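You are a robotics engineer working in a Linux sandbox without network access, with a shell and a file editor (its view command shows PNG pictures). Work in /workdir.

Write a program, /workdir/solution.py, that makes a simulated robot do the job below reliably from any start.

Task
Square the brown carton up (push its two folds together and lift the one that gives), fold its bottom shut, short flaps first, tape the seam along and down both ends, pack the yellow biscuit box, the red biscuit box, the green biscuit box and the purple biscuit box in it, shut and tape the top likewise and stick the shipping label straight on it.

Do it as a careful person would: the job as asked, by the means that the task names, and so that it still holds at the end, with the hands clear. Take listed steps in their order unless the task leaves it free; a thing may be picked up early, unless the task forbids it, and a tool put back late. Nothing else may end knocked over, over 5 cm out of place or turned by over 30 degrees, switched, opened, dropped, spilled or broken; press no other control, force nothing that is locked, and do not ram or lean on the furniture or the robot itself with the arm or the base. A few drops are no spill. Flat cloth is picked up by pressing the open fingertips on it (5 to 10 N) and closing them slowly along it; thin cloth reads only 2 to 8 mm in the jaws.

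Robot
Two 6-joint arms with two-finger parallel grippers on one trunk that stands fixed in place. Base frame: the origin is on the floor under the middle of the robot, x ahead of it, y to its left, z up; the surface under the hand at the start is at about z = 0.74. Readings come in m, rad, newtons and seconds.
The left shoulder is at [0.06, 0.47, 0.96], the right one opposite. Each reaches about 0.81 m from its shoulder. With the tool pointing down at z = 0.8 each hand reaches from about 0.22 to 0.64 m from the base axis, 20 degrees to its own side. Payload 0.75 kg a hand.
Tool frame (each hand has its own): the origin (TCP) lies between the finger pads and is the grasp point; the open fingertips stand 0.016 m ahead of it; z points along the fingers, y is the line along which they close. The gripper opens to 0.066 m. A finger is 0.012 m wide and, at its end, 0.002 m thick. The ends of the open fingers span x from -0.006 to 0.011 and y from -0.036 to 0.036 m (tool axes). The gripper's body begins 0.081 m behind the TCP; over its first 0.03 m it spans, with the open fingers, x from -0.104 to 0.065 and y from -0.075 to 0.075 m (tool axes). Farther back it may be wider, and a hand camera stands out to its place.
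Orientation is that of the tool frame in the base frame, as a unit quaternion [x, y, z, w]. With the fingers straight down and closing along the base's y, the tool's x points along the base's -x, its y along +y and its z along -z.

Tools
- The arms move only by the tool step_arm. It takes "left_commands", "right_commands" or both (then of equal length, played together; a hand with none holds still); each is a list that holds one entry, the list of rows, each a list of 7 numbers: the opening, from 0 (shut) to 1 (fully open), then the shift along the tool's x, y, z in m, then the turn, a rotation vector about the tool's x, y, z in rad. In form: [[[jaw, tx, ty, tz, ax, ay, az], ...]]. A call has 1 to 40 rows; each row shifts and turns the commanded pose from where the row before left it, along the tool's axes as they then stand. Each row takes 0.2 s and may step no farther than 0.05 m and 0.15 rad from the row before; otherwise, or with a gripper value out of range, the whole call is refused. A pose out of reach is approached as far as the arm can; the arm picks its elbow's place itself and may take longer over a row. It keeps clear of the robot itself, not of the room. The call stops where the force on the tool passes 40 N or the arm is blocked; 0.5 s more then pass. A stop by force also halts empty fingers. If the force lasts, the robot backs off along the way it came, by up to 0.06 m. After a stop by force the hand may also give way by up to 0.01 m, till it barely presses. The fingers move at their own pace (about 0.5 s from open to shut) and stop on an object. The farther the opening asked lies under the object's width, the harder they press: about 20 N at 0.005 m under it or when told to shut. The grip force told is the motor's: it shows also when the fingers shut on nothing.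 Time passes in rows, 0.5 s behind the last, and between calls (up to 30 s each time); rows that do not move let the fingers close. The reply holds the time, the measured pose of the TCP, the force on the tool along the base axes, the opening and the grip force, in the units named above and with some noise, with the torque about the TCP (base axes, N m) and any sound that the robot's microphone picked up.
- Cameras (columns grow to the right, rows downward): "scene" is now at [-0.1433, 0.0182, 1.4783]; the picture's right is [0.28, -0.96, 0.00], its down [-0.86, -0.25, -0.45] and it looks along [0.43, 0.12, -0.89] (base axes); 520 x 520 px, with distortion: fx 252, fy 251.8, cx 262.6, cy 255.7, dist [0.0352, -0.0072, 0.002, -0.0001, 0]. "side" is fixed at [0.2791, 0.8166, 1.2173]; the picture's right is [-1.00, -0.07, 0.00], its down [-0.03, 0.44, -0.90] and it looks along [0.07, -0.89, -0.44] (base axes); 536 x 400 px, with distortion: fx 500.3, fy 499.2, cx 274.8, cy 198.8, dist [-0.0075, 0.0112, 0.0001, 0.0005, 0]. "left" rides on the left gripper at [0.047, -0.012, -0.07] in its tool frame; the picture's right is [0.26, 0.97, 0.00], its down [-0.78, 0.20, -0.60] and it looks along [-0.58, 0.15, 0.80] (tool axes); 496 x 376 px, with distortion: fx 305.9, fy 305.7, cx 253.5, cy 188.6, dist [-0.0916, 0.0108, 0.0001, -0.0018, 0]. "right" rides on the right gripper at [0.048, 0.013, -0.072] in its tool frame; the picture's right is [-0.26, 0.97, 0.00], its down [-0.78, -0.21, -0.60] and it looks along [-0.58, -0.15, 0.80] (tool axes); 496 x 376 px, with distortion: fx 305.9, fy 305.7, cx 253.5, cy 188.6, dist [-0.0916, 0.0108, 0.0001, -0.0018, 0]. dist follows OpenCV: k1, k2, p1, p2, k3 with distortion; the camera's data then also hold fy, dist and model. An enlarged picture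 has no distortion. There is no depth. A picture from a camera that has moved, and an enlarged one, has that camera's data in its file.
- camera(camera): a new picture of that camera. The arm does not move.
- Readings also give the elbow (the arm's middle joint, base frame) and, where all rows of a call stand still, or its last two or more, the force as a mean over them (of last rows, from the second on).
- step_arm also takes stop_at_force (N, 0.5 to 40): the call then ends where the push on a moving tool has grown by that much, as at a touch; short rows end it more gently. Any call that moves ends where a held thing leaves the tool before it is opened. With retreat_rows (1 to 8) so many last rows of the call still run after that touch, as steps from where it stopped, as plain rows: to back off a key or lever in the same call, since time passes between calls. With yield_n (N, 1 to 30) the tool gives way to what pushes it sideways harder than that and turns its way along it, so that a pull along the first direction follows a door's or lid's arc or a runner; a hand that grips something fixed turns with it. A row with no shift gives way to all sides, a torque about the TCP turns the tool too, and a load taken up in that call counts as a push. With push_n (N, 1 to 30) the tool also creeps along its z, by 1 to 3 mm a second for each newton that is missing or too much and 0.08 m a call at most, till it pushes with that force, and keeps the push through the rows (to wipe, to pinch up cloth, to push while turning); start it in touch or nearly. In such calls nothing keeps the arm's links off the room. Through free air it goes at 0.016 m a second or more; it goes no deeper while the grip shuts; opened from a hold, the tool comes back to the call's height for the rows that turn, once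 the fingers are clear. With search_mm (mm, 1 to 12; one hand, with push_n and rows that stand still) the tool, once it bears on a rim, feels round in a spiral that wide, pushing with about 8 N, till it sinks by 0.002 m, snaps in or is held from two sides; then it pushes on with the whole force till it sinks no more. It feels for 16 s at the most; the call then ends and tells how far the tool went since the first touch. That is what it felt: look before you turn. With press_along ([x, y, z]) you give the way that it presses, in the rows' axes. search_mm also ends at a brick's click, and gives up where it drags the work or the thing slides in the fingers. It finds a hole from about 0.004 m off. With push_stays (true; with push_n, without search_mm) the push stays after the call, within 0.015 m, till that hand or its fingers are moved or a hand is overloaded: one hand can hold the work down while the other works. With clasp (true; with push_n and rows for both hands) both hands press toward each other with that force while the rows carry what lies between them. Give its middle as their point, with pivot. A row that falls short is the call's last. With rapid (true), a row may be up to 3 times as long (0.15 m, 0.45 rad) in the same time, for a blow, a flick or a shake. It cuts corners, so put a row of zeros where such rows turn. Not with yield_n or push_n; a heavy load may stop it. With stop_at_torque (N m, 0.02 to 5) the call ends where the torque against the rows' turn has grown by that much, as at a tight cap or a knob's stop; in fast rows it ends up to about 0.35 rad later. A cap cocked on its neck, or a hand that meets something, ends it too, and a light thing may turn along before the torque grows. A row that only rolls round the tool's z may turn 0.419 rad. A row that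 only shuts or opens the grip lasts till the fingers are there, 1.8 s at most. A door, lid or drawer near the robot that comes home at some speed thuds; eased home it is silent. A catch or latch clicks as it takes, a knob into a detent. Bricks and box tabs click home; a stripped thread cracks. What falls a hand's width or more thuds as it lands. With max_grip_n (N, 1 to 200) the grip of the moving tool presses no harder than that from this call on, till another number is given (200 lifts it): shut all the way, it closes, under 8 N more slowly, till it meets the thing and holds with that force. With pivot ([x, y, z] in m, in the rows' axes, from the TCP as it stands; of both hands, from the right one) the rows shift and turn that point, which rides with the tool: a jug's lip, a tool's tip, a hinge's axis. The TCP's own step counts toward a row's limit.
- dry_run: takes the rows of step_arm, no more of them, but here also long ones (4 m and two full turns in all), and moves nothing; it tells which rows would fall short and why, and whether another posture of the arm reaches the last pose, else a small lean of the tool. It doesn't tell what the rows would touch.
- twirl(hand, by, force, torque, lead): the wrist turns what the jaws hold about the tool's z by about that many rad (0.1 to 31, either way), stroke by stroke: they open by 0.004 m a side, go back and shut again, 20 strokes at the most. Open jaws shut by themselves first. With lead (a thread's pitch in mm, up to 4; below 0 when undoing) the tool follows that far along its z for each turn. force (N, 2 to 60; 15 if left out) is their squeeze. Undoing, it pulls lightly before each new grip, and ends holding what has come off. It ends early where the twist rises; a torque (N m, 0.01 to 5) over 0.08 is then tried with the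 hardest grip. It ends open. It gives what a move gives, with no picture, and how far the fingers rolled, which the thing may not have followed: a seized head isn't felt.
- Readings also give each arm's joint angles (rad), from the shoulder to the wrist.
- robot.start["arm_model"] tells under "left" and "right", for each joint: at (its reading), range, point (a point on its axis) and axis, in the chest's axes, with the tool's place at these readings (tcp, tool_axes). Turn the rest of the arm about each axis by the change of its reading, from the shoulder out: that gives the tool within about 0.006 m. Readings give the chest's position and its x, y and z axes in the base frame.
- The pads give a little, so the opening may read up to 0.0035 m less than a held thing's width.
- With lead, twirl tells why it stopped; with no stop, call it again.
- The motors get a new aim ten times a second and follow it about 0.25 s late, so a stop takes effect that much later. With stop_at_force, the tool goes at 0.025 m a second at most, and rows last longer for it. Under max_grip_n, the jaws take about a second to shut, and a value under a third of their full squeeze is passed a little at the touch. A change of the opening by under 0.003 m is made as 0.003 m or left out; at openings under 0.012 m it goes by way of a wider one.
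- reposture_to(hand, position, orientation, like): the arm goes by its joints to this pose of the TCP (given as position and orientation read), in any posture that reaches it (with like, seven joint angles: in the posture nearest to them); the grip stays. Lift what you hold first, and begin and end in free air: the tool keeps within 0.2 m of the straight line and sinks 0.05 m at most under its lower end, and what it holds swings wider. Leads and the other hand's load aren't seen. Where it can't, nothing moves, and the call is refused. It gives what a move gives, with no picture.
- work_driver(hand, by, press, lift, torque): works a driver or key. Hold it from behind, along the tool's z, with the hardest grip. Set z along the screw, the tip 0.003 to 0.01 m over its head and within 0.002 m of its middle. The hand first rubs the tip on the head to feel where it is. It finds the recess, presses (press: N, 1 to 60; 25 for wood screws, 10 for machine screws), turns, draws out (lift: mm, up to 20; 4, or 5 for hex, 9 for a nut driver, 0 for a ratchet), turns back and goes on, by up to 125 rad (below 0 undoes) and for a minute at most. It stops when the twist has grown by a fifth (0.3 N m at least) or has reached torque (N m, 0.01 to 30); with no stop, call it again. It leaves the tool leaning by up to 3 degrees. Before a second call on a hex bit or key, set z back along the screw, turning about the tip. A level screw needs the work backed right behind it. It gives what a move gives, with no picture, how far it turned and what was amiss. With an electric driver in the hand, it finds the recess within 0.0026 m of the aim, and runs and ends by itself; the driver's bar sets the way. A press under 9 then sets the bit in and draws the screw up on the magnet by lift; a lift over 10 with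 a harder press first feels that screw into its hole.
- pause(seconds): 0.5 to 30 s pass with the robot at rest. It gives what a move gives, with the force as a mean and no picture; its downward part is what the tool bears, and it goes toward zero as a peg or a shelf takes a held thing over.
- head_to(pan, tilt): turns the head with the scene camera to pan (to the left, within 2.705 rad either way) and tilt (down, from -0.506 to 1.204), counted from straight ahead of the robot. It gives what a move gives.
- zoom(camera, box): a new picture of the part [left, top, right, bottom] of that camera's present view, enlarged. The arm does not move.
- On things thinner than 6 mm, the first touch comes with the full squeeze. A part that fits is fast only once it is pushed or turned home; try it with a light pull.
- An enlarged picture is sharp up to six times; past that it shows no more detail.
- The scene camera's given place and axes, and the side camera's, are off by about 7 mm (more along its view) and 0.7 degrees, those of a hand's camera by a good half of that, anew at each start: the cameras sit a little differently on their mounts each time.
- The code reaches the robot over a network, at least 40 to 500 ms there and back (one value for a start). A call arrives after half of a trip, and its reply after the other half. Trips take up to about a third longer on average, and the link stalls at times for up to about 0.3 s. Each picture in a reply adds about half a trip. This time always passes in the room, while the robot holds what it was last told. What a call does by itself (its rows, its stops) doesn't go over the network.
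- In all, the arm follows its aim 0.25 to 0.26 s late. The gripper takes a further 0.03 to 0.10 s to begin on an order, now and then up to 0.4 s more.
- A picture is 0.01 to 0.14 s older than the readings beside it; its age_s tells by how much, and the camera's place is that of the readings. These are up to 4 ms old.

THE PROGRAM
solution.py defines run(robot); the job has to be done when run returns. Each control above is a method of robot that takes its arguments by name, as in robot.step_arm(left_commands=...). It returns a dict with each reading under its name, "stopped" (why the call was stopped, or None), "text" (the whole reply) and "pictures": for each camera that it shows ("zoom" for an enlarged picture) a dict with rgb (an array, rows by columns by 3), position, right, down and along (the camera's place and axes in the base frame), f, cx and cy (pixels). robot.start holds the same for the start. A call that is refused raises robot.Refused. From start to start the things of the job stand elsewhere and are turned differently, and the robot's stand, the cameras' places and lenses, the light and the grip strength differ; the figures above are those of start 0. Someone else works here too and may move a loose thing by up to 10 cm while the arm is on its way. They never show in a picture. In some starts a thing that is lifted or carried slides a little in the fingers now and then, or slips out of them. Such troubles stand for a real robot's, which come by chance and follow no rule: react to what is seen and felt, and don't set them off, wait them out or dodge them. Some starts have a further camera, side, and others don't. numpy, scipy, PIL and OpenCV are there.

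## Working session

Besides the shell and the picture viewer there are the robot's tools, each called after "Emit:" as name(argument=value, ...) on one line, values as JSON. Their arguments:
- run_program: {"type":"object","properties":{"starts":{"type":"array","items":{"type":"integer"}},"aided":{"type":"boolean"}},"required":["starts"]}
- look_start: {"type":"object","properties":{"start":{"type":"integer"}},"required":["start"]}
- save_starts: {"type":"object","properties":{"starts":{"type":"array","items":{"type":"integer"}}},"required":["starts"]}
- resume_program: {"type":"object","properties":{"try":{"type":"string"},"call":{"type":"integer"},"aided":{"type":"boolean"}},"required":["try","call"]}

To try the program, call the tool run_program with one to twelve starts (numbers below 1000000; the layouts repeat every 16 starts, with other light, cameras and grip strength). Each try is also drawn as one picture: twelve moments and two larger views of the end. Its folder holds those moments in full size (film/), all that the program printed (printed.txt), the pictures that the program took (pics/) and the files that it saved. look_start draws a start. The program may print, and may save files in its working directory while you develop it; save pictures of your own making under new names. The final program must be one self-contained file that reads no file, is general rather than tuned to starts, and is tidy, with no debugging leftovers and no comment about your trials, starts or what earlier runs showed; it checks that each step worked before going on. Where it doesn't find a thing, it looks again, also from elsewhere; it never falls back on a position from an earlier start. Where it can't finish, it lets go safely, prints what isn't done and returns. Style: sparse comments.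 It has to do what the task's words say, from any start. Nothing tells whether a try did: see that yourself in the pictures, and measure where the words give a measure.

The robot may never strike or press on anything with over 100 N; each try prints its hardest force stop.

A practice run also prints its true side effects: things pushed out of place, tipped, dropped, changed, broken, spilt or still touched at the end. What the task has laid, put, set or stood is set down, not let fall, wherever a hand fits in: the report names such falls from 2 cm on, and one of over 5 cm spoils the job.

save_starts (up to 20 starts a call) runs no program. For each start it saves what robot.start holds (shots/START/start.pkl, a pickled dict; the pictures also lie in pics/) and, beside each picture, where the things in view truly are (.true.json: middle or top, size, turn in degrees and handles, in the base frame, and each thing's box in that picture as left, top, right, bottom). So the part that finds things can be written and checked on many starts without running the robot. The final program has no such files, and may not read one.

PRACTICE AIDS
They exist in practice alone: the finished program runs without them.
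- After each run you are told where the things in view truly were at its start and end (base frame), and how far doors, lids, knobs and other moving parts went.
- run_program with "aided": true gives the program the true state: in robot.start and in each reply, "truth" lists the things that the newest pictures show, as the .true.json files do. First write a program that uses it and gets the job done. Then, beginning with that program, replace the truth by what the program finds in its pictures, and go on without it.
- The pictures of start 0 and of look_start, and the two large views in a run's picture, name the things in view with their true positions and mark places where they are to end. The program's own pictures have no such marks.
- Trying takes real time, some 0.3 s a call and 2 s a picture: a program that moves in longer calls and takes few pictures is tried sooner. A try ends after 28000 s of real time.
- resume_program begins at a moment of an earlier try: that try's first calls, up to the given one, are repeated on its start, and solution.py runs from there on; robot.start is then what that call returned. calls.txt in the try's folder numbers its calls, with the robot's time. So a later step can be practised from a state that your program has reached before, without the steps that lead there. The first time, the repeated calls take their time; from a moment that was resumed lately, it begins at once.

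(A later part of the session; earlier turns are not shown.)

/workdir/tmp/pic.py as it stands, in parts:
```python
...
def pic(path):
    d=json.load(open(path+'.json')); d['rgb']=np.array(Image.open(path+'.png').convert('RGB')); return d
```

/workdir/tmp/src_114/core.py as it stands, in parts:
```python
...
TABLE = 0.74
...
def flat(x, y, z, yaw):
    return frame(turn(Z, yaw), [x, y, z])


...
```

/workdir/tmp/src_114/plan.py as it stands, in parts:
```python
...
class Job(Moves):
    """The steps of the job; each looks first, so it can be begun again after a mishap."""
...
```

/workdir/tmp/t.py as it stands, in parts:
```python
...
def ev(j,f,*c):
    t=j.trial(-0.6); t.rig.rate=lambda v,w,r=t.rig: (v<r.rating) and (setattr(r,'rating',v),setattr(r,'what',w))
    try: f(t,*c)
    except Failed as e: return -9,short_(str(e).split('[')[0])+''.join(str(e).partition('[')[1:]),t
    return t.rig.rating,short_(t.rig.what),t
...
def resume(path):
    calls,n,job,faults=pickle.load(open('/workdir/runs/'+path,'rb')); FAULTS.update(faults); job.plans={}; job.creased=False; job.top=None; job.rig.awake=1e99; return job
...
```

```bash
cd /workdir && cat src/room.py && cat tmp/t.py tmp/pic.py
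```

```text
@cache
def grid(lo, hi, step=0.012):
    axes = [np.linspace(a, b, 2 + int((b - a) / step)) for a, b in zip(lo, hi)]
    P = np.stack(np.meshgrid(*axes), -1).reshape(-1, 3)
    return P[(np.isclose(P, lo) | np.isclose(P, hi)).sum(1) >= 1]


def finger_corners(s):
    """Cross-section of the +y finger, shut, at s behind its tip."""
    t = min(s, 0.065)
    return [(x, y, TIP - s) for x in (-0.003 - 0.34 * t, 0.01 + 0.29 * t) for y in (0.087 * t, 0.0015 + 0.36 * t)]


FINGER = np.array([p for s in np.arange(0, 0.091, 0.009) for p in finger_corners(s)])
BODY = np.vstack([grid(*b) for b in (((-0.018, -0.075, -0.101), (0.018, 0.075, -0.076)),
                                     ((0.035, -0.027, -0.097), (0.063, 0.027, -0.072)),
                                     ((-0.112, -0.025, -0.134), (-0.03, 0.025, -0.091)),
                                     ((-0.035, -0.03, -0.23), (0.035, 0.03, -0.101)))])


def hand_points(T, jaw):
    side = FINGER + [0, 0.033 * jaw, 0]
    return at(T, np.vstack([BODY, side, side * [1, -1, 1]]))


class Block:
    """A cuboid or drum: its middle as a frame, its size and its colour."""

    def __init__(self, T, size, colour=None, drum=False):
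        self.T, self.half, self.colour, self.drum = T, np.array(size) / 2, colour, drum

    @cached_property
    def bounds(self):
        reach = np.abs(self.T[:3, :3]) @ self.half
        return (self.T[:3, 3] - reach).tolist(), (self.T[:3, 3] + reach).tolist()

    def meets(self, lo, hi):
        return all(a < d and c < b for a, b, c, d in zip(lo, hi, *self.bounds))

    def gap(self, P):
        P = at(inv(self.T), P)
        d = np.column_stack([np.hypot(P[:, 0], P[:, 1]), np.abs(P[:, 2])]) - self.half[1:] if self.drum else np.abs(P) - self.half
        return float((np.linalg.norm(np.maximum(d, 0), axis=1) + np.minimum(d.max(1), 0)).min())

    def points(self):
        return at(self.T, grid(tuple(-self.half), tuple(self.half), 0.02))

    def hit(self, eye, rays):
        """How far each ray goes to meet it, and the normal there."""
        o, d = at(inv(self.T), eye) / self.half, rays @ self.T[:3, :3] / self.half + 1e-9
        near, far = (-np.sign(d) - o) / d, (np.sign(d) - o) / d
        if self.drum:
            a, b = (d[:, :2] ** 2).sum(1), d[:, :2] @ o[:2]
            root = np.sqrt(np.maximum(b * b - a * (o[:2] @ o[:2] - 1), 0))
            near[:, :2], far[:, :2] = ((-b - root) / a)[:, None], ((-b + root) / a)[:, None]
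        t = near.max(1)
        return np.where((t > 0) & (t < far.min(1)), t, np.inf), self.T[:3, :3].T[near.argmax(1)]

    def edges(self, eye, step):
        """Points along its edges in units of its half size, and the edges' directions."""
        def spread(length):
            n = int(length / step) + 1
            return (np.arange(n) + 0.5) * 2 / n - 1

        lines, corners = [], [(a, b) for a in (-1, 1) for b in (-1, 1)]
        if self.drum:
            o = at(inv(self.T), eye)[:2] / self.half[:2]
            sides = np.arctan2(o[1], o[0]) + np.array([-1, 1]) * np.arccos(1 / max(1, np.hypot(*o)))
            corners = list(zip(np.cos(sides), np.sin(sides)))
            lines = [([cos(a), sin(a), z], [-sin(a), cos(a), 0]) for a in 180 * spread(6.3 * self.half[0]) for z in (-1, 1)]
        for k in (2,) if self.drum else range(3):
            lines += [(np.insert(np.array(c, float), k, t), np.eye(3)[k]) for c in corners for t in spread(2 * self.half[k])]
        return np.array(lines).swapaxes(0, 1)


DECK = Block(frame(None, [-0.13, 0, 0.787]), [0.6, 1.3, 0.092])
HAND = [Block(frame(None, p), size) for p, size in (([0.003, 0, -0.03], [0.04, 0.09, 0.092]),
                                                    ([0, 0, -0.089], [0.036, 0.15, 0.025]),
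                                                    ([0.045, 0, -0.085], [0.036, 0.054, 0.025]),
                                                    ([-0.07, 0, -0.113], [0.084, 0.05, 0.043]),
                                                    ([0, 0, -0.17], [0.07, 0.06, 0.13]))]


def forearm(hand, q):
    T = pose_for(hand, np.r_[q[:4], 0, 0])
    return Block(T @ frame(None, [0, 0, -WRIST - FORE / 2]), [0.06, 0.06, FORE])


def gap(P, blocks, table=True, most=0.045):
    lo, hi = (P.min(0) - most).tolist(), (P.max(0) + most).tolist()
    return min([most] + [lo[2] + most - TABLE] * table + [b.gap(P) for b in blocks if b.meets(lo, hi)])


def sweep(hand, a, b):
    """Postures from a to b, each within one row of the last; only the wrist's pitch moves while it is straight."""
    stops = [a, b]
    if a[4] * b[4] < 0:
        middle = a + (b - a) * np.clip(a[4] / (a[4] - b[4]), 0.3, 0.7)
        stops[1:1] = [np.r_[middle[:4], 0.3 * np.sign(q[4]), middle[5]] for q in (a, b)]
    way = []
    for a, b in zip(stops, stops[1:]):
        poses = [pose_for(hand, q) for q in np.linspace(a, b, 9)]
        n = 8 * max(max(np.linalg.norm(B[:3, 3] - A[:3, 3]) / 0.038, np.linalg.norm(rotvec(A[:3, :3].T @ B[:3, :3])) / 0.125)
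                    for A, B in zip(poses, poses[1:]))
        way += list(np.linspace(a, b, 2 + int(max(n, np.abs(b - a).max() / 0.18)))[1:])
    return way


def free_way(hand, start, end, shape, blocks, spare=0.03):
    """Postures from start to end that keep the hand clear of the blocks, as far as its two ends allow."""
    def clearance(q):
        return gap(at(pose_for(hand, q), shape), blocks)

    def exits(q):
        T = pose_for(hand, q)
        out = np.sign(SHOULDER[hand][1]) * Y
        ways = [[q]]
        for d in (0.07 * Z, -0.07 * T[:3, 2], 0.14 * Z, 0.1 * Z + 0.12 * out, 0.22 * Z + 0.1 * out):
            way = [q]
            for P in between(T, shifted(T, d), 0.035):
                way.append(joints_for(hand, P, way[-1]))
                if slack(way[-1]) < 0.02 or np.abs(way[-1] - way[-2]).max() > 0.5:
                    break
            else:
                ways.append(way)
        aloft = postures(hand, frame(aim(-Z, Y), [0.27, 0.33 * out[1], 1.05]))[0][:3]
        ways += [w + sweep(hand, w[-1], np.r_[aloft, w[-1][3:]]) for w in ways[:4]]
        return [(w, min(map(clearance, w))) for w in ways]

    enough = min(spare, clearance(start) - 0.002, clearance(end) - 0.002)
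    pairs = sorted(((a, b) for a in exits(start) for b in exits(end)), key=lambda p: len(p[0][0]) + len(p[1][0]))
    best = (-1.0, None)
    for (a, gap_a), (b, gap_b) in pairs:
        if min(gap_a, gap_b) > best[0]:
            middle = sweep(hand, a[-1], b[-1])
            gaps = [clearance(q) for q in middle]
            inner = min(gaps[3:-3], default=spare) - spare + enough
            best = max(best, (min(gap_a, gap_b, inner, *gaps), a[1:] + middle + b[-2::-1]), key=lambda r: r[0])
            if best[0] >= enough:
                break
    return best[1]


class Rehearsal(Rig):
    """Goes through moves in thought, and rates them 1 if they leave enough room, else less."""

    def __init__(self, rig, floor):
        self.reply, self.keep_awake = rig.reply, rig.keep_awake
        self.keep_awake()
        self.room, self.load, self.arms = dict(rig.room), dict(rig.load), copy.deepcopy(rig.arms)
        self.rating, self.floor = 1.0, floor
        self.in_the_way, self.swept = set(), [np.zeros((0, 3))]

    def rate(self, value, what):
        self.rating = min(self.rating, value)
        if self.rating <= self.floor:
            raise Failed(f"no room: {what}")

    def clear(self, P, what, spare, deck):
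        self.swept.append(P[P[:, 2] < TABLE + 0.05])
        lo, hi = (P.min(0) - 0.02).tolist(), (P.max(0) + 0.02).tolist()
        for name, block in self.room.items():
            if name != "carton" and (deck or name != "deck") and block.meets(lo, hi):
                rating = block.gap(P) / (deck if name == "deck" else spare)
                if name not in BISCUITS:
                    self.rate(rating, f"{what} and {name}")
                elif rating < 0.7:
                    self.in_the_way.add(name)

    def fits(self, block):
        flat_lying = block.half[2] < 0.01
        self.clear(block.points(), "carton", 0.008, 0 if flat_lying else 0.014)

    def play(self, steps, pushes):
        rows = list(zip(*steps.values()))
        for poses in rows:
            for hand, T in zip(steps, poses):
                arm = self.arms[hand]
                change = np.abs(T - arm.goal)
                if max(change[:, 3].max() / 0.01, change.max() / 0.08) > (1e-4 if poses is rows[-1] else 1):
                    q = joints_for(hand, T, arm.q)
                    if slack(q) < 0 or np.abs(q - arm.q).max() > 0.7:
                        raise Failed(f"the {hand} hand cannot reach {np.round(T[:3, 3], 2)}")
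                    self.rate(min(slack(q) / 0.05, (abs(q[4]) - 0.08) / 0.08), f"{hand} joints")
                    arm.goal, arm.q = T, q
                    self.inspect(hand)

    def inspect(self, hand):
        arm = self.arms[hand]
        body, loads = at(arm.goal, BODY), [at(arm.goal, block.points()) for block in self.load[hand]]
        self.clear(hand_points(arm.goal, arm.jaw), f"{hand} hand", 0.012, 0.02 - 0.006 * (arm.goal[2, 3] < 0.85))
        self.rate((body[:, 2].min() - TABLE) / 0.015, f"{hand} hand and table")
        for P in loads:
            self.clear(P, f"{hand} load", 0.012, 0.02)
        if np.linalg.norm(arm.goal[:3, 3] - self.goal(OTHER[hand])[:3, 3]) < 0.4:
            self.rate(gap(np.vstack([body, *loads]), self.blocks(OTHER[hand])[1:], False, 0.012) / 0.01, "the two arms")

    def travel(self, hand, end):
        self.arms[hand].rebase(pose_for(hand, end), end)
        self.inspect(hand)

    def pose(self, hand):
        return self.arms[hand].goal

    def listen(self):
        return "rip"

    def pause(self, seconds):
        pass

    def feel(self, *hands):
        self.move(**{h: shifted(self.goal(h), -0.006 * Z) for h in hands})

    def check_grip(self, hand, what, least, most):
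        pass
__name__='x'; exec(open('tmp/off.py').read())
def ev(j,f,*c):
    t=j.trial(-0.6); t.rig.rate=lambda v,w,r=t.rig: (v<r.rating) and (setattr(r,'rating',v),setattr(r,'what',w))
    try: f(t,*c)
    except Failed as e: return -9,short_(str(e).split('[')[0])+''.join(str(e).partition('[')[1:]),t
    return t.rig.rating,short_(t.rig.what),t
def tab(j,f,rows,cols):
    print(' '*12,*['%-16s'%fmt(c) for c in cols])
    for r in rows: print('%-12s'%fmt(r),*['%5.2f %-10s'%(lambda e:(e[0],e[1][:10]))(ev(j,f,r,c)) for c in cols])
def top(j,f,choices,n=4):
    res=sorted(((*ev(j,f,*c),c) for c in choices),key=lambda r:-r[0])
    for r in res[:n]: print('  %.2f'%r[0],r[1],fmt(r[3]),*r[2].rig.in_the_way)
def resume(path):
    calls,n,job,faults=pickle.load(open('/workdir/runs/'+path,'rb')); FAULTS.update(faults); job.plans={}; job.creased=False; job.top=None; job.rig.awake=1e99; return job
def grip_at(psi): return frame(aim([cos(psi), 0, sin(psi)], Y), [GRIP, 0, 0]) @ frame(None, [-0.004, 0, -0.012])
exec(open('tmp/t.py').read())
import json
from PIL import Image
def pic(path):
    d=json.load(open(path+'.json')); d['rgb']=np.array(Image.open(path+'.png').convert('RGB')); return d
```

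```bash
cd /workdir && sed -n 215,441p src/plan.py
```

```text
        far, _, near, _ = self.flaps
        self.look(None, self.flaps, (far, 85, near, 85), (0, 85, 0, 85), AJAR)
        for _ in range(4):
            if self.creased and min(self.flaps[1::2]) > 76:
                break
            self.creased = self.short_flaps(self.C)
            self.rig.park()
            self.look(None, (far, 85, near, 85), (far, 0, near, 85), (far, 85, near, 0))
        else:
            raise Failed("the short flaps spring back")
        C, bent = self.C, {s: max(angle, -50) * (abs(angle) > 8) for s, angle in zip((-1, 1), self.flaps[::2])}
        middle, = self.plan(bend_at, taping_places(C, steps(0.29, 0.41, 0.03), steps(-0.1, 0.1, 0.025), (30, 20, 5, -8)))
        fold_long(self, *self.plan(rehearse, taping_places(C)[:30]))
        if min(self.flaps[::2]) < 28:
            raise Failed("the long flaps did not fold")

    def shift(self, D):
        self.slide(self.C, D)
        self.rig.park()
        self.look(D)

    def tape(self):
        def rehearse(job, D):
            job.shift(D)
            job.tape_here()

        self.look(None, self.flaps, AJAR, (70, 85, 70, 85))
        if self.rating(Job.tape_here, ()) < 0.1:
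            self.shift(*self.plan(rehearse, taping_places(self.C)[:30]))
        self.tape_here()

    def tape_here(self):
        def press_and_tack(job, pitch, yaw):
            job.press_shut(C, pitch, yaw)
            if apart(C, job.look(None, SHUT)) > 0.012:
                raise Failed("the fingers missed a flap")
            job.take_gun(G)
            job.tack(job.C)

        def pin_and_strip(job, pitch, yaw):
            job.hold_aside(job.C, pitch, yaw)
            for _ in range(3):
                if job.strip(job.look(None, SHUT)):
                    break

        C, G = self.C, self.find_gun()
        ways = ranked(lambda pitch, yaw: abs(pitch - 32) + 0.5 * abs(yaw), (35, 28, 42, 23), (0, 8, -8, 15, -15, 25, -25))
        self.perform(press_and_tack, ways)
        self.perform(pin_and_strip, [(pitch, yaw) for pitch in (36, 30, 42) for yaw in (70, 55, 85)])
        self.put_gun_back()
        self.lift_off("left")
        self.rig.park()
        self.sight.gun()
        self.look(None, SHUT, AJAR)
        if min(self.flaps[::2]) < 55:
            raise Failed("the tape does not hold the flaps")
        for place in self.sight.untaped(self.C):
            raise Failed(f"the {place} is not taped")

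    def put_gun_back(self):
        middle = at(self.G, [0.093, 0, 0])
        self.perform(Job.return_gun, [(motion(middle, -0.015, 0, 0, 0, 0, yaw) @ self.G,) for yaw in (0, -5, -10, 5, -15)])

    def tip_over(self):
        def tip(job, D, *clasp):
            job.slide(C, D)
            job.rig.park()
            job.C = job.look(D, SHUT)
            job.next = flat(0.335, job.C[1, 3], TABLE, yaw_of(job.C))
            job.lay_down(job.C, 0.335, *clasp)
            job.rig.park()
            job.C, _ = job.sight.lying(job.next, 90, SHUT)

        def rehearse(job, *choice):
            tip(job, *choice)
            job.top_up()

        if self.next is not None and self.sight.has_become(lying_parts(*place_of(self.next), 90, SHUT)):
            self.C, _ = self.sight.lying(self.next, 90, SHUT)
        else:
            C = self.look(None, SHUT)
            places = ranked(lambda y, yaw, clasp: abs(y + 0.01) + 0.004 * abs(yaw) + 0.006 * clasp[0] + 3 * clasp[1],
                            steps(-0.13, 0.11, 0.02), (0, -8, 8), ((6, 0), (10, 0), (10, 0.008)))
            tip(self, *self.plan(rehearse, [(flat(0.335, y, C[2, 3], yaw), *clasp) for y, yaw, clasp in places]))

    def top_up(self):
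        def reach_boxes(job):
            job.open_wide()
            job.rig.fits(Block(job.rig.room["carton"].T, 2 * job.rig.room["carton"].half + 0.025))
            job.rig.in_the_way |= {name for name, box in job.rig.room.items()
                                   if name in BISCUITS and not any(grips(box, job.around(*BISCUITS), FETCHING))}

        places = ranked(lambda x, y: abs(x - 0.275) + abs(y + 0.015), (0.275, 0.29), steps(-0.06, 0.03, 0.015))
        self.stand_up(SHUT, [flat(x, y, RIGHT_WAY_UP, 0) for x, y in places], reach_boxes)

    def open_wide(self):
        self.look(None, OPEN, FLARED)
        if self.flaps[0] > -20:
            self.flare(self.C, -self.flaps[0])
            self.look(None, FLARED, OPEN)
        if self.flaps[0] > -20:
            raise Failed("the far flap springs back")

    def stow(self, hand, slot):
        self.perform(Job.put_in, [(hand, self.C, SLOTS[slot], self.stack if slot == 3 else 0.0065, lean) for lean in (18, 22, 14)])
        self.rig.park(hand)

    def centre_box(self, name):
        """The short flaps have to pass the top box on both sides; returns whether there was nothing to do."""
        self.sight.last[name][:3] = place_of(self.C)
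        try:
            box = self.sight.biscuit(name, TABLE + self.stack)
        except Failed:
            return True
        self.note("top box", inv(self.C) @ box.T, np.abs(at(inv(self.C), box.points())[:, 1]).max())
        if np.abs(at(inv(self.C), box.points())[:, 1]).max() > 0.033:
            for hand, grip in grips(box, self.sight.seen["carton"], PACKING, 0.004):
                self.pick(name, hand, grip)
                self.stow(hand, 3)
                return False
        del self.rig.room[name], self.sight.seen[name]
        return True

    def pack(self):
        def fetch(job):
            """Pack the next box; if no hand can take it for that, first move it or its nearest neighbour."""
            for hand, grip in grips(box, job.around(name), PACKING):
                job.note("packing", name, hand, np.round(grip[:3, 2], 2))
                job.top = name
                job.pick(name, hand, grip)
                if len(job.packed) == 1:
                    job.stack = 0.005 + 2 * box.half[2]
                return job.stow(hand, len(job.packed))
            for needed in hand_room(job):
                for other in sorted(boxes, key=lambda other: np.linalg.norm((boxes[other].T - box.T)[:, 3])):
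                    if job.set_aside(other, job.around(other), needed * (other != name)):
                        return
            raise Failed(f"the {name} box is out of reach")

        def hand_room(job):
            return [hand_points(box.T @ grip, 1) for _, grip in islice(grips(box, job.around(*BISCUITS), PACKING + FETCHING), 1)]

        def rehearse(job, D):
            job.shift(D)
            job.rig.fits(Block(job.rig.room["carton"].T, 2 * job.rig.room["carton"].half + 0.012))
            fetch(job)

        for _ in range(3 * len(BISCUITS)):
            C = self.look()
            self.packed = self.packed | self.sight.contents(C)
            if len(self.packed) == len(BISCUITS):
                return any(self.centre_box(self.top) for _ in range(3))
            boxes = {name: self.sight.biscuit(name) for name in BISCUITS if name not in self.packed}
            name, box = next(iter(boxes.items()))
            if hand_room(self):
                fetch(self)
            else:
                places = ranked(lambda x, y: abs(x - 0.28) + abs(y - C[1, 3]), (0.28, 0.3), steps(-0.1, 0.08, 0.02))
                self.shift(*self.plan(rehearse, [(flat(x, y, C[2, 3], 0),) for x, y in places]))
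        raise Failed("the boxes do not stay in the carton")

    def stick_label(self):
        def stick(job, pitch, yaw):
            job.peel(L, pitch, yaw)
            lay(job, yaw)

        def lay(job, yaw):
            C = job.look(None, SHUT)
            ways = ranked(lambda side, slope, roll: 5 * side + slope + 2 * roll, (-1, 1), (25, 32, 39), (0, 7, 14, 21) if yaw else (0,))
            job.perform(Job.lay_label, [(place(C, side), yaw, slope, -roll * np.sign(yaw)) for side, slope, roll in ways])
            job.rig.park()

        def place(C, side):
            return C @ flat(0.033 * side, 0, 0.003, -90)

        def stuck():
            C = self.look(None, SHUT)
            return [place(C, side) for side in (-1, 1) if self.sight.whiteness(place(C, side), *LABEL[:2]) > 0.25]

        if self.label_yaw is not None and not self.sight.on_feeder():
            lay(self, self.label_yaw)
        elif not stuck():
            L = self.sight.label()
            self.perform(stick, ranked(lambda pitch, yaw: abs(pitch - 30) + abs(yaw), (30, 24, 36, 42), steps(-60, 30, 15)))
        for goal in stuck()[:1]:
            del self.sight.seen["carton"]
            if abs(wrap(yaw_of(self.sight.loose_label(goal, 0.008, 8)) - yaw_of(goal))) > 8:
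                raise Failed("the label is stuck on crookedly")
            return
        raise Failed("the label is not on the carton")


SLOTS = (0.053,), (-0.016, 0.02, 0.007), (-0.054,), (0.0,)
WORK = {"finding the things": Job.prepare, "squaring the carton": Job.square_up, "standing it bottom up": Job.bottom_up,
        "folding the bottom": Job.fold, "taping the bottom": Job.tape, "tipping it over": Job.tip_over,
        "standing it top up": Job.top_up, "opening it wide": Job.open_wide, "packing the boxes": Job.pack,
        "folding the top": Job.fold, "taping the top": Job.tape, "sticking the label on": Job.stick_label}


def run(robot):
    rig = Rig(robot)
    carry_out(Job(rig, Sight(rig)), 0)


def carry_out(job, first):
    names, work = list(WORK), list(WORK.values())
    packing, mishaps = work.index(Job.pack), (Failed, job.rig.robot.Refused, ValueError, IndexError, KeyError)
    for n in range(first, len(work)):
        job.next, job.creased = None, False
        for attempt in range(5):
            job.note("step", n, attempt)
            try:
                if 0 < n < packing:
                    job.watch()
                    job.make_room(*work[n:packing if n == 1 else n + 1])
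                work[n](job)
                break
            except mishaps as trouble:
                why = str(trouble)
                job.note("trouble", trouble)
                with suppress(*mishaps):
                    job.recover()
        else:
            print(f"Stopped because {why}. Not done: {', '.join(names[n:])}.")
            return
    print("Done.")
```

```bash
cd /workdir && ls runs/116_start70 runs/114_start70 | head -60; grep -n "def label" -A32 src/sight.py; grep -n "def feeder_parts" -A16 src/*.py; sed -n 140,160p runs/114_start70/calls.txt | cut -c1-200
```

```text
runs/114_start70:
calls.txt
film
film.png
pics
printed.txt
solution.py

runs/116_start70:
calls.txt
cp0.pkl
cp1.pkl
cp2.pkl
film
film.png
log.txt
pics
printed.txt
solution.py
v0012_gun.jpg
v0014_feeder.jpg
v0016_yellow.jpg
v0018_red.jpg
v0020_green.jpg
v0022_purple.jpg
v0024_carton.jpg
v0026_board.jpg
v0102_gun.jpg
v0103_feeder.jpg
v0104_yellow.jpg
v0105_red.jpg
v0106_green.jpg
v0107_purple.jpg
v0108_carton.jpg
v0110_board.jpg
v0112_confirm_yellow.jpg
v0113_confirm_red.jpg
v0114_confirm_green.jpg
v0115_confirm_purple.jpg
v0116_confirm_gun.jpg
v0117_confirm_feeder.jpg
v0119_carton.jpg
v0127_confirm_carton.jpg
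v0143_carton.jpg
v0144_confirm_yellow.jpg
v0145_confirm_red.jpg
v0146_confirm_green.jpg
v0147_confirm_purple.jpg
v0148_confirm_gun.jpg
v0149_confirm_feeder.jpg
v0154_confirm_carton.jpg
v0169_carton.jpg
v0170_confirm_yellow.jpg
v0171_confirm_red.jpg
v0172_confirm_green.jpg
v0173_confirm_purple.jpg
v0174_confirm_gun.jpg
v0175_confirm_feeder.jpg
v0182_confirm_carton.jpg
v0199_.jpg
313:    def label(self):
314-        def elsewhere(view):
315-            return self.spots("feeder", view, ["white"], LABEL_TOP, LABEL[:2], range(-45, 46, 5), 4)
316-
317-        self.find("feeder", feeder_parts, self.last.get("feeder"), (0.006, 0.006, 5), 0.12, elsewhere)
318-        label = self.seen["feeder"][0]
319-        self.rig.room.update(label=label, feeder=part(label.T, [0.038, 0, -0.038], [0.118, 0.118, 0.074]))
320-        return label.T
321-
322-    def whiteness(self, T, length, width):
323-        """How much of a patch about T is white."""
324-        view = self.zoom(T[:3, 3], 0.14)
325-        P = [[[x, y, 0] for x in steps(-length / 2, length / 2, 0.004)] for y in steps(-width / 2, width / 2, 0.004)]
326-        return likeness(view.sample(view.project(at(T, P))), "white").mean()
327-
328-    def on_feeder(self):
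329-        return self.whiteness(self.seen["feeder"][0].T @ flat(0.02, 0, 0, 0), 0.04, 0.05) > 0.3
330-
331-    def loose_label(self, L, shift, yaw, tilt=0.01):
332-        """The label near L, given the doubts about its place, turn and tilt."""
333-        def moved(x, y, yaw, roll, slope):
334-            return motion(at(L, -0.033 * X), x, y, 0, 0, 0, yaw) @ L @ motion(-0.033 * X, 0, 0, 0, roll, slope, 0)
335-
336-        doubt, guess = (shift, shift, yaw, tilt, tilt), [0] * 5
337-        return moved(*self.find("label", lambda *p: [Block(moved(*p), LABEL, "white")], guess, doubt, 0.11, lambda _: [guess], 0.35))
338-
339-    def surroundings(self):
340-        """Enter the instruction board and the things of other jobs in the room."""
341-        def elsewhere(_):
342-            return [(x, y, 0) for x in (0.61, 0.67) for y in np.linspace(-0.25, 0.15, 5)]
343-
344-        self.find("board", board_parts, None, (0.02, 0.03, 3), 0.3, elsewhere, 0.3)
345-        self.rig.room["board"] = part(self.seen["board"][0].T, [0.01, 0, 0], [0.024, 0.42, 0.31])
src/sight.py:46:def feeder_parts(x, y, yaw):
src/sight.py-47-    L = flat(x, y, LABEL_TOP, yaw)
src/sight.py-48-    return [Block(L, LABEL, "white"), part(L, [0.043, 0, -0.038], [0.108, 0.118, 0.074], "dark"),
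src/sight.py-49-            part(L, [-0.016, 0, -0.002], [0.01, 0.1, 0.002])]
src/sight.py-50-
src/sight.py-51-
src/sight.py-52-def board_parts(x, y, yaw):
src/sight.py-53-    return [part(flat(x, y, TABLE, yaw) @ frame(turn(Y, 17)), [0.002, 0, 0.154], [0.004, 0.412, 0.308], "white")]
src/sight.py-54-
src/sight.py-55-
src/sight.py-56-def open_fingers(T):
src/sight.py-57-    return [part(T, [0.003, s * 0.045, -0.025], [0.03, 0.024, 0.08]) for s in (1, -1)]
src/sight.py-58-
src/sight.py-59-
src/sight.py-60-def table_grey(rgb):
src/sight.py-61-    c = rgb.reshape(-1, 3) + 1.0
src/sight.py-62-    return np.median(c[(np.abs(np.log(c / c[:, 1:2])).max(1) < 0.22) & (c[:, 1] > 70)], 0)
140 229.1 s zoom
141 229.4 s zoom
142 229.6 s zoom
143 229.9 s zoom
144 230.2 s zoom
145 230.4 s zoom
146 231.7 s pause
147 233.2 s step_arm
148 236.8 s step_arm
149 239.6 s step_arm
150 241.6 s step_arm
151 242.8 s step_arm
152 244.2 s step_arm
153 245.4 s step_arm
154 247.0 s step_arm
155 248.6 s step_arm
156 250.2 s step_arm
157 251.6 s step_arm
158 254.9 s step_arm
159 257.5 s step_arm
160 257.6 s zoom
```

```bash
cd /workdir && cat > tmp/q1.py <<'E'
exec(open('tmp/pic.py').read())
j=resume('116_start70/cp1.pkl')
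print({k:(np.round(b.T[:3,3],3).tolist(),np.round(2*b.half,3).tolist()) for k,b in j.rig.room.items()})
hands=((0, 0), (-0.025, 0), (-0.025, 15), (-0.025, 21), (-0.025, 27), (-0.035, 27),(-0.035,21),(-0.045,27),(-0.035,33))
for x,y,yaw in ((0.32,-0.02,0),(0.319,-0.019,-1),(0.319,-0.019,-2.5),(0.323,-0.018,-1),(0.316,-0.02,0),(0.32,-0.03,0)):
    F=flat(x,y,TABLE,yaw)
    print(x,y,yaw)
    for travel in (0.06,0.09):
        print('  ',travel,*['%5.2f %-12s'%(lambda e:(e[0],e[1][:12]))(ev(j,Job.square,F,2.9,travel,*h)) for h in hands])
E
python3 tmp/q1.py
```

```text
{'deck': ([-0.13, 0.0, 0.787], [0.6, 1.3, 0.092]), 'gun handle': ([0.308, -0.353, 0.769], [0.14, 0.024, 0.03]), 'gun roll': ([0.428, -0.328, 0.769], [0.108, 0.108, 0.058]), 'gun nose': ([0.487, -0.371, 0.769], [0.114, 0.062, 0.058]), 'label': ([0.345, 0.192, 0.815], [0.09, 0.06, 0.0]), 'feeder': ([0.382, 0.197, 0.777], [0.118, 0.118, 0.074]), 'yellow': ([0.526, 0.175, 0.756], [0.08, 0.05, 0.033]), 'red': ([0.541, 0.074, 0.756], [0.08, 0.05, 0.033]), 'green': ([0.544, -0.07, 0.756], [0.08, 0.05, 0.033]), 'purple': ([0.537, -0.195, 0.756], [0.08, 0.05, 0.033]), 'carton': ([0.341, -0.086, 0.747], [0.227, 0.334, 0.013]), 'board': ([0.675, -0.151, 0.884], [0.024, 0.42, 0.31]), 'low things': ([0.38, 0.606, 0.755], [0.4, 0.6, 0.03]), 'tall things': ([0.5, 0.806, 0.81], [0.6, 0.6, 0.14])}
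0.32 -0.02 0
   0.06 -1.48 L/feeder     -0.01 L/label      -0.13 L/feeder     -9.00 L!followitsw -9.00 L!followitsw  0.48 L/label      -9.00 L!followitsw -0.03 L/deck        0.23 L/deck      
   0.09 -1.48 L/feeder     -0.01 L/label      -0.01 L/label      -9.00 L!followitsw -9.00 L!followitsw  0.68 L/deck       -9.00 L!followitsw -0.03 L/deck        0.23 L/deck      
0.319 -0.019 -1
   0.06 -1.75 L/feeder     -0.01 L/label      -0.28 L/feeder     -9.00 L!followitsw -9.00 L!followitsw -9.00 L!followitsw -9.00 L!followitsw  0.04 L/deck        0.26 L/deck      
   0.09 -1.75 L/feeder     -0.01 L/label      -0.01 L/label      -9.00 L!followitsw -9.00 L!followitsw -9.00 L!followitsw -9.00 L!followitsw  0.01 L/deck        0.23 L/deck      
0.319 -0.019 -2.5
   0.06 -2.18 L/feeder     -0.27 L/feeder     -0.56 L/feeder     -9.00 L!followitsw -9.00 L!followitsw -9.00 L!followitsw -9.00 L!followitsw  0.23 L/deck        0.10 L/label     
   0.09 -2.18 L/feeder     -0.27 L/feeder     -0.01 L/label      -9.00 L!followitsw -9.00 L!followitsw -9.00 L!followitsw -9.00 L!followitsw  0.16 L/deck        0.34 L/deck      
0.323 -0.018 -1
   0.06 -2.06 L/feeder     -0.09 L/feeder     -0.56 L/feeder     -9.00 L!followitsw -9.00 L!followitsw -9.00 L!followitsw -9.00 L!followitsw  0.33 L/deck        0.12 L/label     
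   0.09 -2.06 L/feeder     -0.09 L/feeder     -0.01 L/label      -9.00 L!followitsw -9.00 L!followitsw -9.00 L!followitsw -9.00 L!followitsw  0.30 L/deck        0.46 L/table     
0.316 -0.02 0
   0.06 -1.20 L/feeder     -0.01 L/label       0.01 L/label      -9.00 L!followitsw -9.00 L!followitsw  0.40 L/deck       -9.00 L!followitsw -0.32 L/deck       -0.06 L/deck      
   0.09 -1.20 L/feeder     -0.01 L/label       0.01 L/label      -9.00 L!followitsw -9.00 L!followitsw  0.40 L/deck       -9.00 L!followitsw -0.32 L/deck       -0.06 L/deck      
0.32 -0.03 0
   0.06 -1.42 L/feeder     -0.01 L/label      -0.01 L/label      -9.00 L!followitsw -9.00 L!followitsw -9.00 L!followitsw -9.00 L!followitsw -0.03 L/deck        0.23 L/deck      
   0.09 -1.42 L/feeder     -0.01 L/label      -0.01 L/label      -9.00 L!followitsw -9.00 L!followitsw -9.00 L!followitsw -9.00 L!followitsw -0.03 L/deck        0.23 L/deck      
```

```bash
cd /workdir && sed -n 95,415p src/core.py
```

```text
    return [*T[:2, 3], yaw_of(T)]


def rotvec(R):
    return cv2.Rodrigues(np.ascontiguousarray(R))[0].ravel()


def aim(z, y):
    """Tool axes with the fingers along z, closing along y."""
    z = unit(z)
    y = unit(np.asarray(y, float) - z * (z @ y))
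    return np.column_stack([np.cross(y, z), y, z])


def tip_at(p, R, side=0.0):
    """Tool pose that puts the fingertips at p."""
    return frame(R, np.asarray(p, float) - R @ [0, side, TIP])


def blend(A, B, s):
    R = A[:3, :3] @ rotation(s * rotvec(A[:3, :3].T @ B[:3, :3]))
    return frame(R, A[:3, 3] + s * (B[:3, 3] - A[:3, 3]))


DOWN = aim(-Z, Y)
PARK = {"left": frame(DOWN, [0.27, 0.5, 1.06]), "right": frame(DOWN, [0.27, -0.52, 1.06])}
SHOULDER = {"left": np.array([0.06, 0.47, 0.96]), "right": np.array([0.06, -0.47, 0.96])}
UPPER, FORE, WRIST, CROOK = np.hypot(0.3, 0.06), 0.3, 0.1997, np.arctan2(0.06, 0.3)
STIFFNESS = np.array([85, 250, 220, 65, 130, 10])
LIMITS = np.array([[-3.054, 3.054], [-1.815, 1.221], [0.035, 3.106], [-3.054, 3.054], [-1.832, 2.199], [-3.054, 3.054]])
# How each arm truly differs from what its readings assume: at its base, in its joints' zeros and at its tool.
FAULTLESS = np.eye(4), np.zeros(6), np.eye(4)
FAULTS = dict.fromkeys(HANDS, FAULTLESS)


def postures(hand, T):
    """The sets of six joint angles that give a tool pose, limits aside."""
    s = 1.0 if hand == "right" else -1.0
    base, zero, tool = FAULTS[hand]
    T = inv(base) @ T @ inv(tool)
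    x, y, z = (T[:3, 3] - WRIST * T[:3, 2] - SHOULDER[hand]).tolist()
    head, r, d = atan2(y, x), hypot(x, y), hypot(x, y, z)
    if not abs(UPPER - FORE) < d < UPPER + FORE:
        return []
    lean = atan2(r, z) - acos((UPPER ** 2 + d * d - FORE ** 2) / (2 * UPPER * d))
    down, out = UPPER * cos(degrees(lean)) - z, r - UPPER * sin(degrees(lean))
    axes = np.array([[-down * x, -down * y, -out * r], [-y * FORE, x * FORE, 0], [out * x, out * y, -down * r]]) / (r * FORE)
    M = (axes @ T[:3, :3]).tolist()
    bend, a, b = acos(max(-1, min(1, M[2][2]))), atan2(M[1][2], M[0][2]), atan2(M[2][1], -M[2][0])
    arm = s * head, lean - CROOK, atan2(down, out) + pi / 2 - lean + CROOK
    return list(wrap(np.array([(*arm, s * a, bend, s * b), (*arm, s * (a + pi), -bend, s * (b + pi))]) - zero, 2 * pi))


def joints_for(hand, T, near):
    """The posture for T that follows on from near, or None."""
    options = [near + wrap(q - near, 2 * np.pi) for q in postures(hand, T)]
    return min(options, key=lambda q: np.abs(q - near)[3:].sum(), default=None)


def pose_for(hand, q, faults=None):
    s = 1.0 if hand == "right" else -1.0
    base, zero, tool = faults or FAULTS[hand]
    head, lean, elbow, roll, pitch, spin = np.degrees(q + zero) * [s, 1, 1, s, 1, s]
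    upper = turn(Z, head) @ turn(Y, lean)
    fore = upper @ turn(Y, elbow)
    R = fore @ turn(Z, roll) @ turn(Y, pitch) @ turn(Z, spin)
    return base @ frame(R, SHOULDER[hand] + upper @ [0.06, 0, 0.3] + FORE * fore[:, 2] + WRIST * R[:, 2]) @ tool


def yielding(hand, q, force):
    """How far the joints' aim has to lead for the fingertips to push with this force."""
    tips = [at(pose_for(hand, q + d), [0, 0, TIP]) for d in np.vstack([np.zeros(6), 1e-4 * np.eye(6)])]
    return (np.array(tips[1:]) - tips[0]) @ force / (1e-4 * STIFFNESS)


def slack(q):
    return -1.0 if q is None else min((q - LIMITS[:, 0]).min(), (LIMITS[:, 1] - q).min())


def between(A, B, step=0.02, swing=0.1):
    n = max(np.linalg.norm(B[:3, 3] - A[:3, 3]) / step, np.linalg.norm(rotvec(A[:3, :3].T @ B[:3, :3])) / swing)
    n = max(1, int(np.ceil(n - 1e-6)))
    return [blend(A, B, (k + 1) / n) for k in range(n)]


def margin(hand, path, q):
    """How far a path stays from the joint limits and a straight wrist, and its last posture."""
    worst = 1.0
    for A, B in zip(path[:1] + path, path):
        for T in between(A, B, 0.03, 0.15):
            last, q = q, joints_for(hand, T, q)
            if q is None or worst < 0:
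                return -1.0, last
            worst = min(worst, slack(q), abs(q[4]) - 0.12, 0.6 - np.abs(q - last).max())
    return worst, q


def best_posture(hand, path):
    """The posture to begin a path in, and the margin that it keeps."""
    rated = [(margin(hand, path, q)[0], q) for q in postures(hand, path[0])]
    return max(rated, key=lambda r: min(r[0], 0.25) - 0.02 * abs(r[1][3]), default=(-1.0, None))


class Arm:
    """One arm's aim, and the lead that its command needs to overcome joint friction."""

    def __init__(self, hand):
        self.hand, self.jaw = hand, 1.0
        self.band = np.array([[-6, -18, -4, -6, -5, -6], [6, 6, 12, 6, 4, 6]]) * 1e-3

    def rebase(self, pose, q, told=None):
        self.goal, self.cmd = pose, told
        self.q, self.lead, self.push = q, np.zeros(6), np.zeros(3)

    def command(self, T, q=None, push=None):
        q = joints_for(self.hand, T, self.q) if q is None else q
        self.lead = np.clip(self.lead + 6 * (q - self.q), *self.band)
        self.push = self.push if push is None else push
        lead = self.lead + (yielding(self.hand, q, self.push) if self.push.any() else 0)
        last, self.goal, self.q, self.cmd = self.cmd, T, q, pose_for(self.hand, q + lead, FAULTLESS)
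        D = inv(last) @ self.cmd
        over = max(np.linalg.norm(D[:3, 3]) / 0.0495, np.linalg.norm(rotvec(D[:3, :3])) / 0.1485)
        if over > 1:
            self.cmd = blend(last, self.cmd, 1 / over)
            D = inv(last) @ self.cmd
        return [float(v) for v in (self.jaw, *D[:3, 3], *rotvec(D[:3, :3]))]

    def learn(self, measured, retry):
        miss = wrap(self.q - joints_for(self.hand, measured, self.q), 2 * np.pi)
        for j, e in enumerate(np.clip(miss, -0.02, 0.02)):
            for side in (0, 1):
                if abs(self.lead[j] - self.band[side, j]) < 5e-4:
                    self.band[side, j] += e * (0.9 if retry else 0.4)
                    self.band[1 - side, j] += 0.25 * e
                    break
            if self.band[1, j] - self.band[0, j] < 0.004:
                self.band[:, j] = self.band[:, j].mean() + np.array([-0.002, 0.002])
            if retry and abs(e) > (0.0012 if j < 3 else 0.003):
                self.lead[j] = self.band[int(e > 0), j]


class Rig:
    """The two arms, commanded by poses in the base frame."""

    floor = -0.6

    def __init__(self, robot):
        self.robot = robot
        self.reply, self.sounds, self.awake = robot.start, "", time.monotonic()
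        self.room, self.in_the_way = {"deck": DECK}, set()
        self.load = {h: [] for h in HANDS}
        self.arms = {h: Arm(h) for h in HANDS}
        FAULTS.update(dict.fromkeys(HANDS, FAULTLESS))
        self.rebase(*HANDS)

    def told(self, hand):
        return frame(Rot.from_quat(self.reply[hand + "_orientation"]).as_matrix(), self.reply[hand + "_position"])

    def pose(self, hand):
        q = self.joints(hand)
        return self.told(hand) @ inv(pose_for(hand, q, FAULTLESS)) @ pose_for(hand, q)

    def tip(self, hand):
        return at(self.pose(hand), [0, 0, TIP])

    def goal(self, hand):
        return self.arms[hand].goal

    def lag(self, hand):
        return at(self.goal(hand), [0, 0, TIP]) - self.tip(hand)

    def step(self, **commands):
        self.reply = self.robot.step_arm(**commands)
        self.sounds += "".join(line for line in self.reply["text"].split("\n") if line.startswith("heard"))

    def listen(self):
        """What has been heard since the last time."""
        sounds, self.sounds = self.sounds, ""
        return sounds

    def pause(self, seconds):
        self.reply = self.robot.pause(seconds=seconds)

    def keep_awake(self):
        """Keeps the link to the robot in use during long thought."""
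        if time.monotonic() - self.awake > 60:
            self.pause(0.5)
            self.awake = time.monotonic()

    def joints(self, hand):
        return np.delete(np.array(self.reply[hand + "_joint angles"]), 2)

    def opening(self, hand):
        return self.reply[hand + "_opening"]

    def check_grip(self, hand, what, least, most):
        if not least <= self.opening(hand) <= most:
            raise Failed(f"the {what} is not in the {hand} hand")

    def move(self, left=None, right=None, speed=0.2, spin=0.65, jaw=None, push=None, rest=0):
        """Play both hands through their poses together; jaw and push map a hand to its new opening and force."""
        paths = {h: list(np.reshape(p, (-1, 4, 4))) for h, p in zip(HANDS, (left, right)) if p is not None}
        for h, width in (jaw or {}).items():
            self.arms[h].jaw = width
        for h in [*(jaw or {}), *(push or {})]:
            paths.setdefault(h, [self.goal(h)])
        steps = {h: [self.goal(h)] for h in paths}
        for i in range(max(map(len, paths.values()))):
            ends = {h: (steps[h][-1], p[min(i, len(p) - 1)]) for h, p in paths.items()}
            n = max(max(np.linalg.norm(B[:3, 3] - A[:3, 3]) / min(0.2 * speed, 0.042),
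                        np.linalg.norm(rotvec(A[:3, :3].T @ B[:3, :3])) / min(0.2 * spin, 0.135))
                    for A, B in ends.values())
            n = max(1, int(np.ceil(n - 1e-6)))
            for h, (A, B) in ends.items():
                steps[h] += [blend(A, B, (k + 1) / n) for k in range(n)]
        pushes = {h: (self.arms[h].push, np.array((push or {}).get(h, self.arms[h].push), float)) for h in steps}
        rise = max(int(np.linalg.norm(b - a) / 4) + 1 for a, b in pushes.values())
        steps = {h: s[1:] + s[-1:] * (rise + 1 - len(s)) for h, s in steps.items()}
        pushes = {h: list(np.linspace(a, b, len(steps[h]) + 1)[1:]) + [b] * rest for h, (a, b) in pushes.items()}
        self.play({h: s + s[-1:] * rest for h, s in steps.items()}, pushes)

    def play(self, steps, pushes):
        for h, s in steps.items():
            q = self.arms[h].q
            for T in s:
                q = joints_for(h, T, q)
                if slack(q) < 0:
                    raise Failed(f"the {h} hand cannot reach {np.round(T[:3, 3], 2)}")
        for first in range(0, len(next(iter(steps.values()))), 40):
            rows = {h + "_commands": [[self.arms[h].command(T, push=f) for T, f in list(zip(s, pushes[h]))[first:first + 40]]]
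                    for h, s in steps.items()}
            self.step(**rows)
            why = self.halted(steps)
            if why or max(np.linalg.norm(self.lag(h)) for h in steps) > 0.075:
                self.rebase(*(HANDS if self.reply["stopped"] else steps))
                raise Failed(why or "a hand was held back")

    def go(self, hand, path=None, **options):
        for name in ("jaw", "push"):
            if name in options:
                options[name] = {hand: options[name]}
        self.move(**{hand: path}, **options)

    def enter(self, hand, path):
        """Through free air to the first pose of a path, in a posture that can follow all of it."""
        path = list(np.reshape(path, (-1, 4, 4)))
        arm = self.arms[hand]
        rated = [(margin(hand, path, q)[0], q) for q in postures(hand, path[0])]
        rated = sorted((r for r in rated if r[0] > 0), key=lambda r: 0.03 * np.abs(r[1] - arm.q).max() - min(r[0], 0.15))
        if not rated:
            raise Failed(f"the {hand} hand cannot follow its way from {np.round(path[0][:3, 3], 2)}")
        self.travel(hand, rated[0][1])

    def travel(self, hand, end):
        arm = self.arms[hand]
        shape = np.vstack([hand_points(frame(), max(arm.jaw, self.opening(hand) / 0.066)), *(b.points() for b in self.load[hand])])
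        for _ in range(3):
            way = free_way(hand, arm.q, end, shape, [*self.room.values(), *self.blocks(OTHER[hand])])
            for first in range(0, len(way), 40):
                rows = [arm.command(pose_for(hand, q), q) for q in way[first:first + 40]]
                self.step(**{hand + "_commands": [rows]})
                if self.halted([hand]) or np.abs(self.joints(hand) - arm.q).max() > 0.4:
                    break
            else:
                return
            self.rebase(*(HANDS if self.reply["stopped"] else [hand]))
        raise Failed(f"the {hand} arm did not get to {np.round(pose_for(hand, end)[:3, 3], 2)}")

    def parked(self, hand):
        return np.allclose(self.goal(hand), PARK[hand], atol=0.05)

    def park(self, *hands):
        for hand in hands or HANDS:
            if not self.parked(hand):
                self.enter(hand, PARK[hand])

    def rate(self, value, what):
        """Announce how much room a move leaves."""

    def fits(self, block):
        """Announce where the carton is about to be."""
        self.room["carton"] = block

    def blocks(self, hand):
        """The room that a hand takes up, with its forearm and its load."""
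        arm = self.arms[hand]
        return [*carried(arm.goal, HAND + self.load[hand]), forearm(hand, arm.q)]

    def halted(self, hands):
        """Why the last call did not end as planned, or None."""
        short = [h for h in hands if f"{h} hand out of reach" in self.reply["text"]]
        return self.reply["stopped"] or (f"the {short[0]} hand fell short" if short else None)

    def rebase(self, *hands):
        """Make the measured poses the commanded ones, here as on the robot."""
        for h in hands:
            self.arms[h].rebase(self.pose(h), self.joints(h), self.told(h))

    def settle(self, *hands, within=0.0012, tries=3):
        """In free air, trim the command until the hands stand where they were aimed."""
        for n in range(tries + 1):
            off = [h for h in hands if np.linalg.norm(self.lag(h)) > within]
            if not off or n == tries:
                break
            for h in off:
                self.arms[h].learn(self.pose(h), retry=True)
            self.move(**{h: self.goal(h) for h in off}, rest=1)

    def feel(self, *hands):
        """Lower the hands in small steps until each bears on something."""
        free = {h: self.lag(h)[2] for h in hands}
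        for _ in range(12):
            going = [h for h in hands if free[h] - self.lag(h)[2] < 0.002]
            if not going:
                return
            self.move(**{h: shifted(self.goal(h), -0.0015 * Z) for h in going}, rest=1)
        raise Failed("the fingers met nothing")

    def place(self, left=None, right=None, within=0.0012, **options):
        self.move(left, right, rest=1, **options)
        self.settle(*[h for h, p in zip(HANDS, (left, right)) if p is not None], within=within)
```

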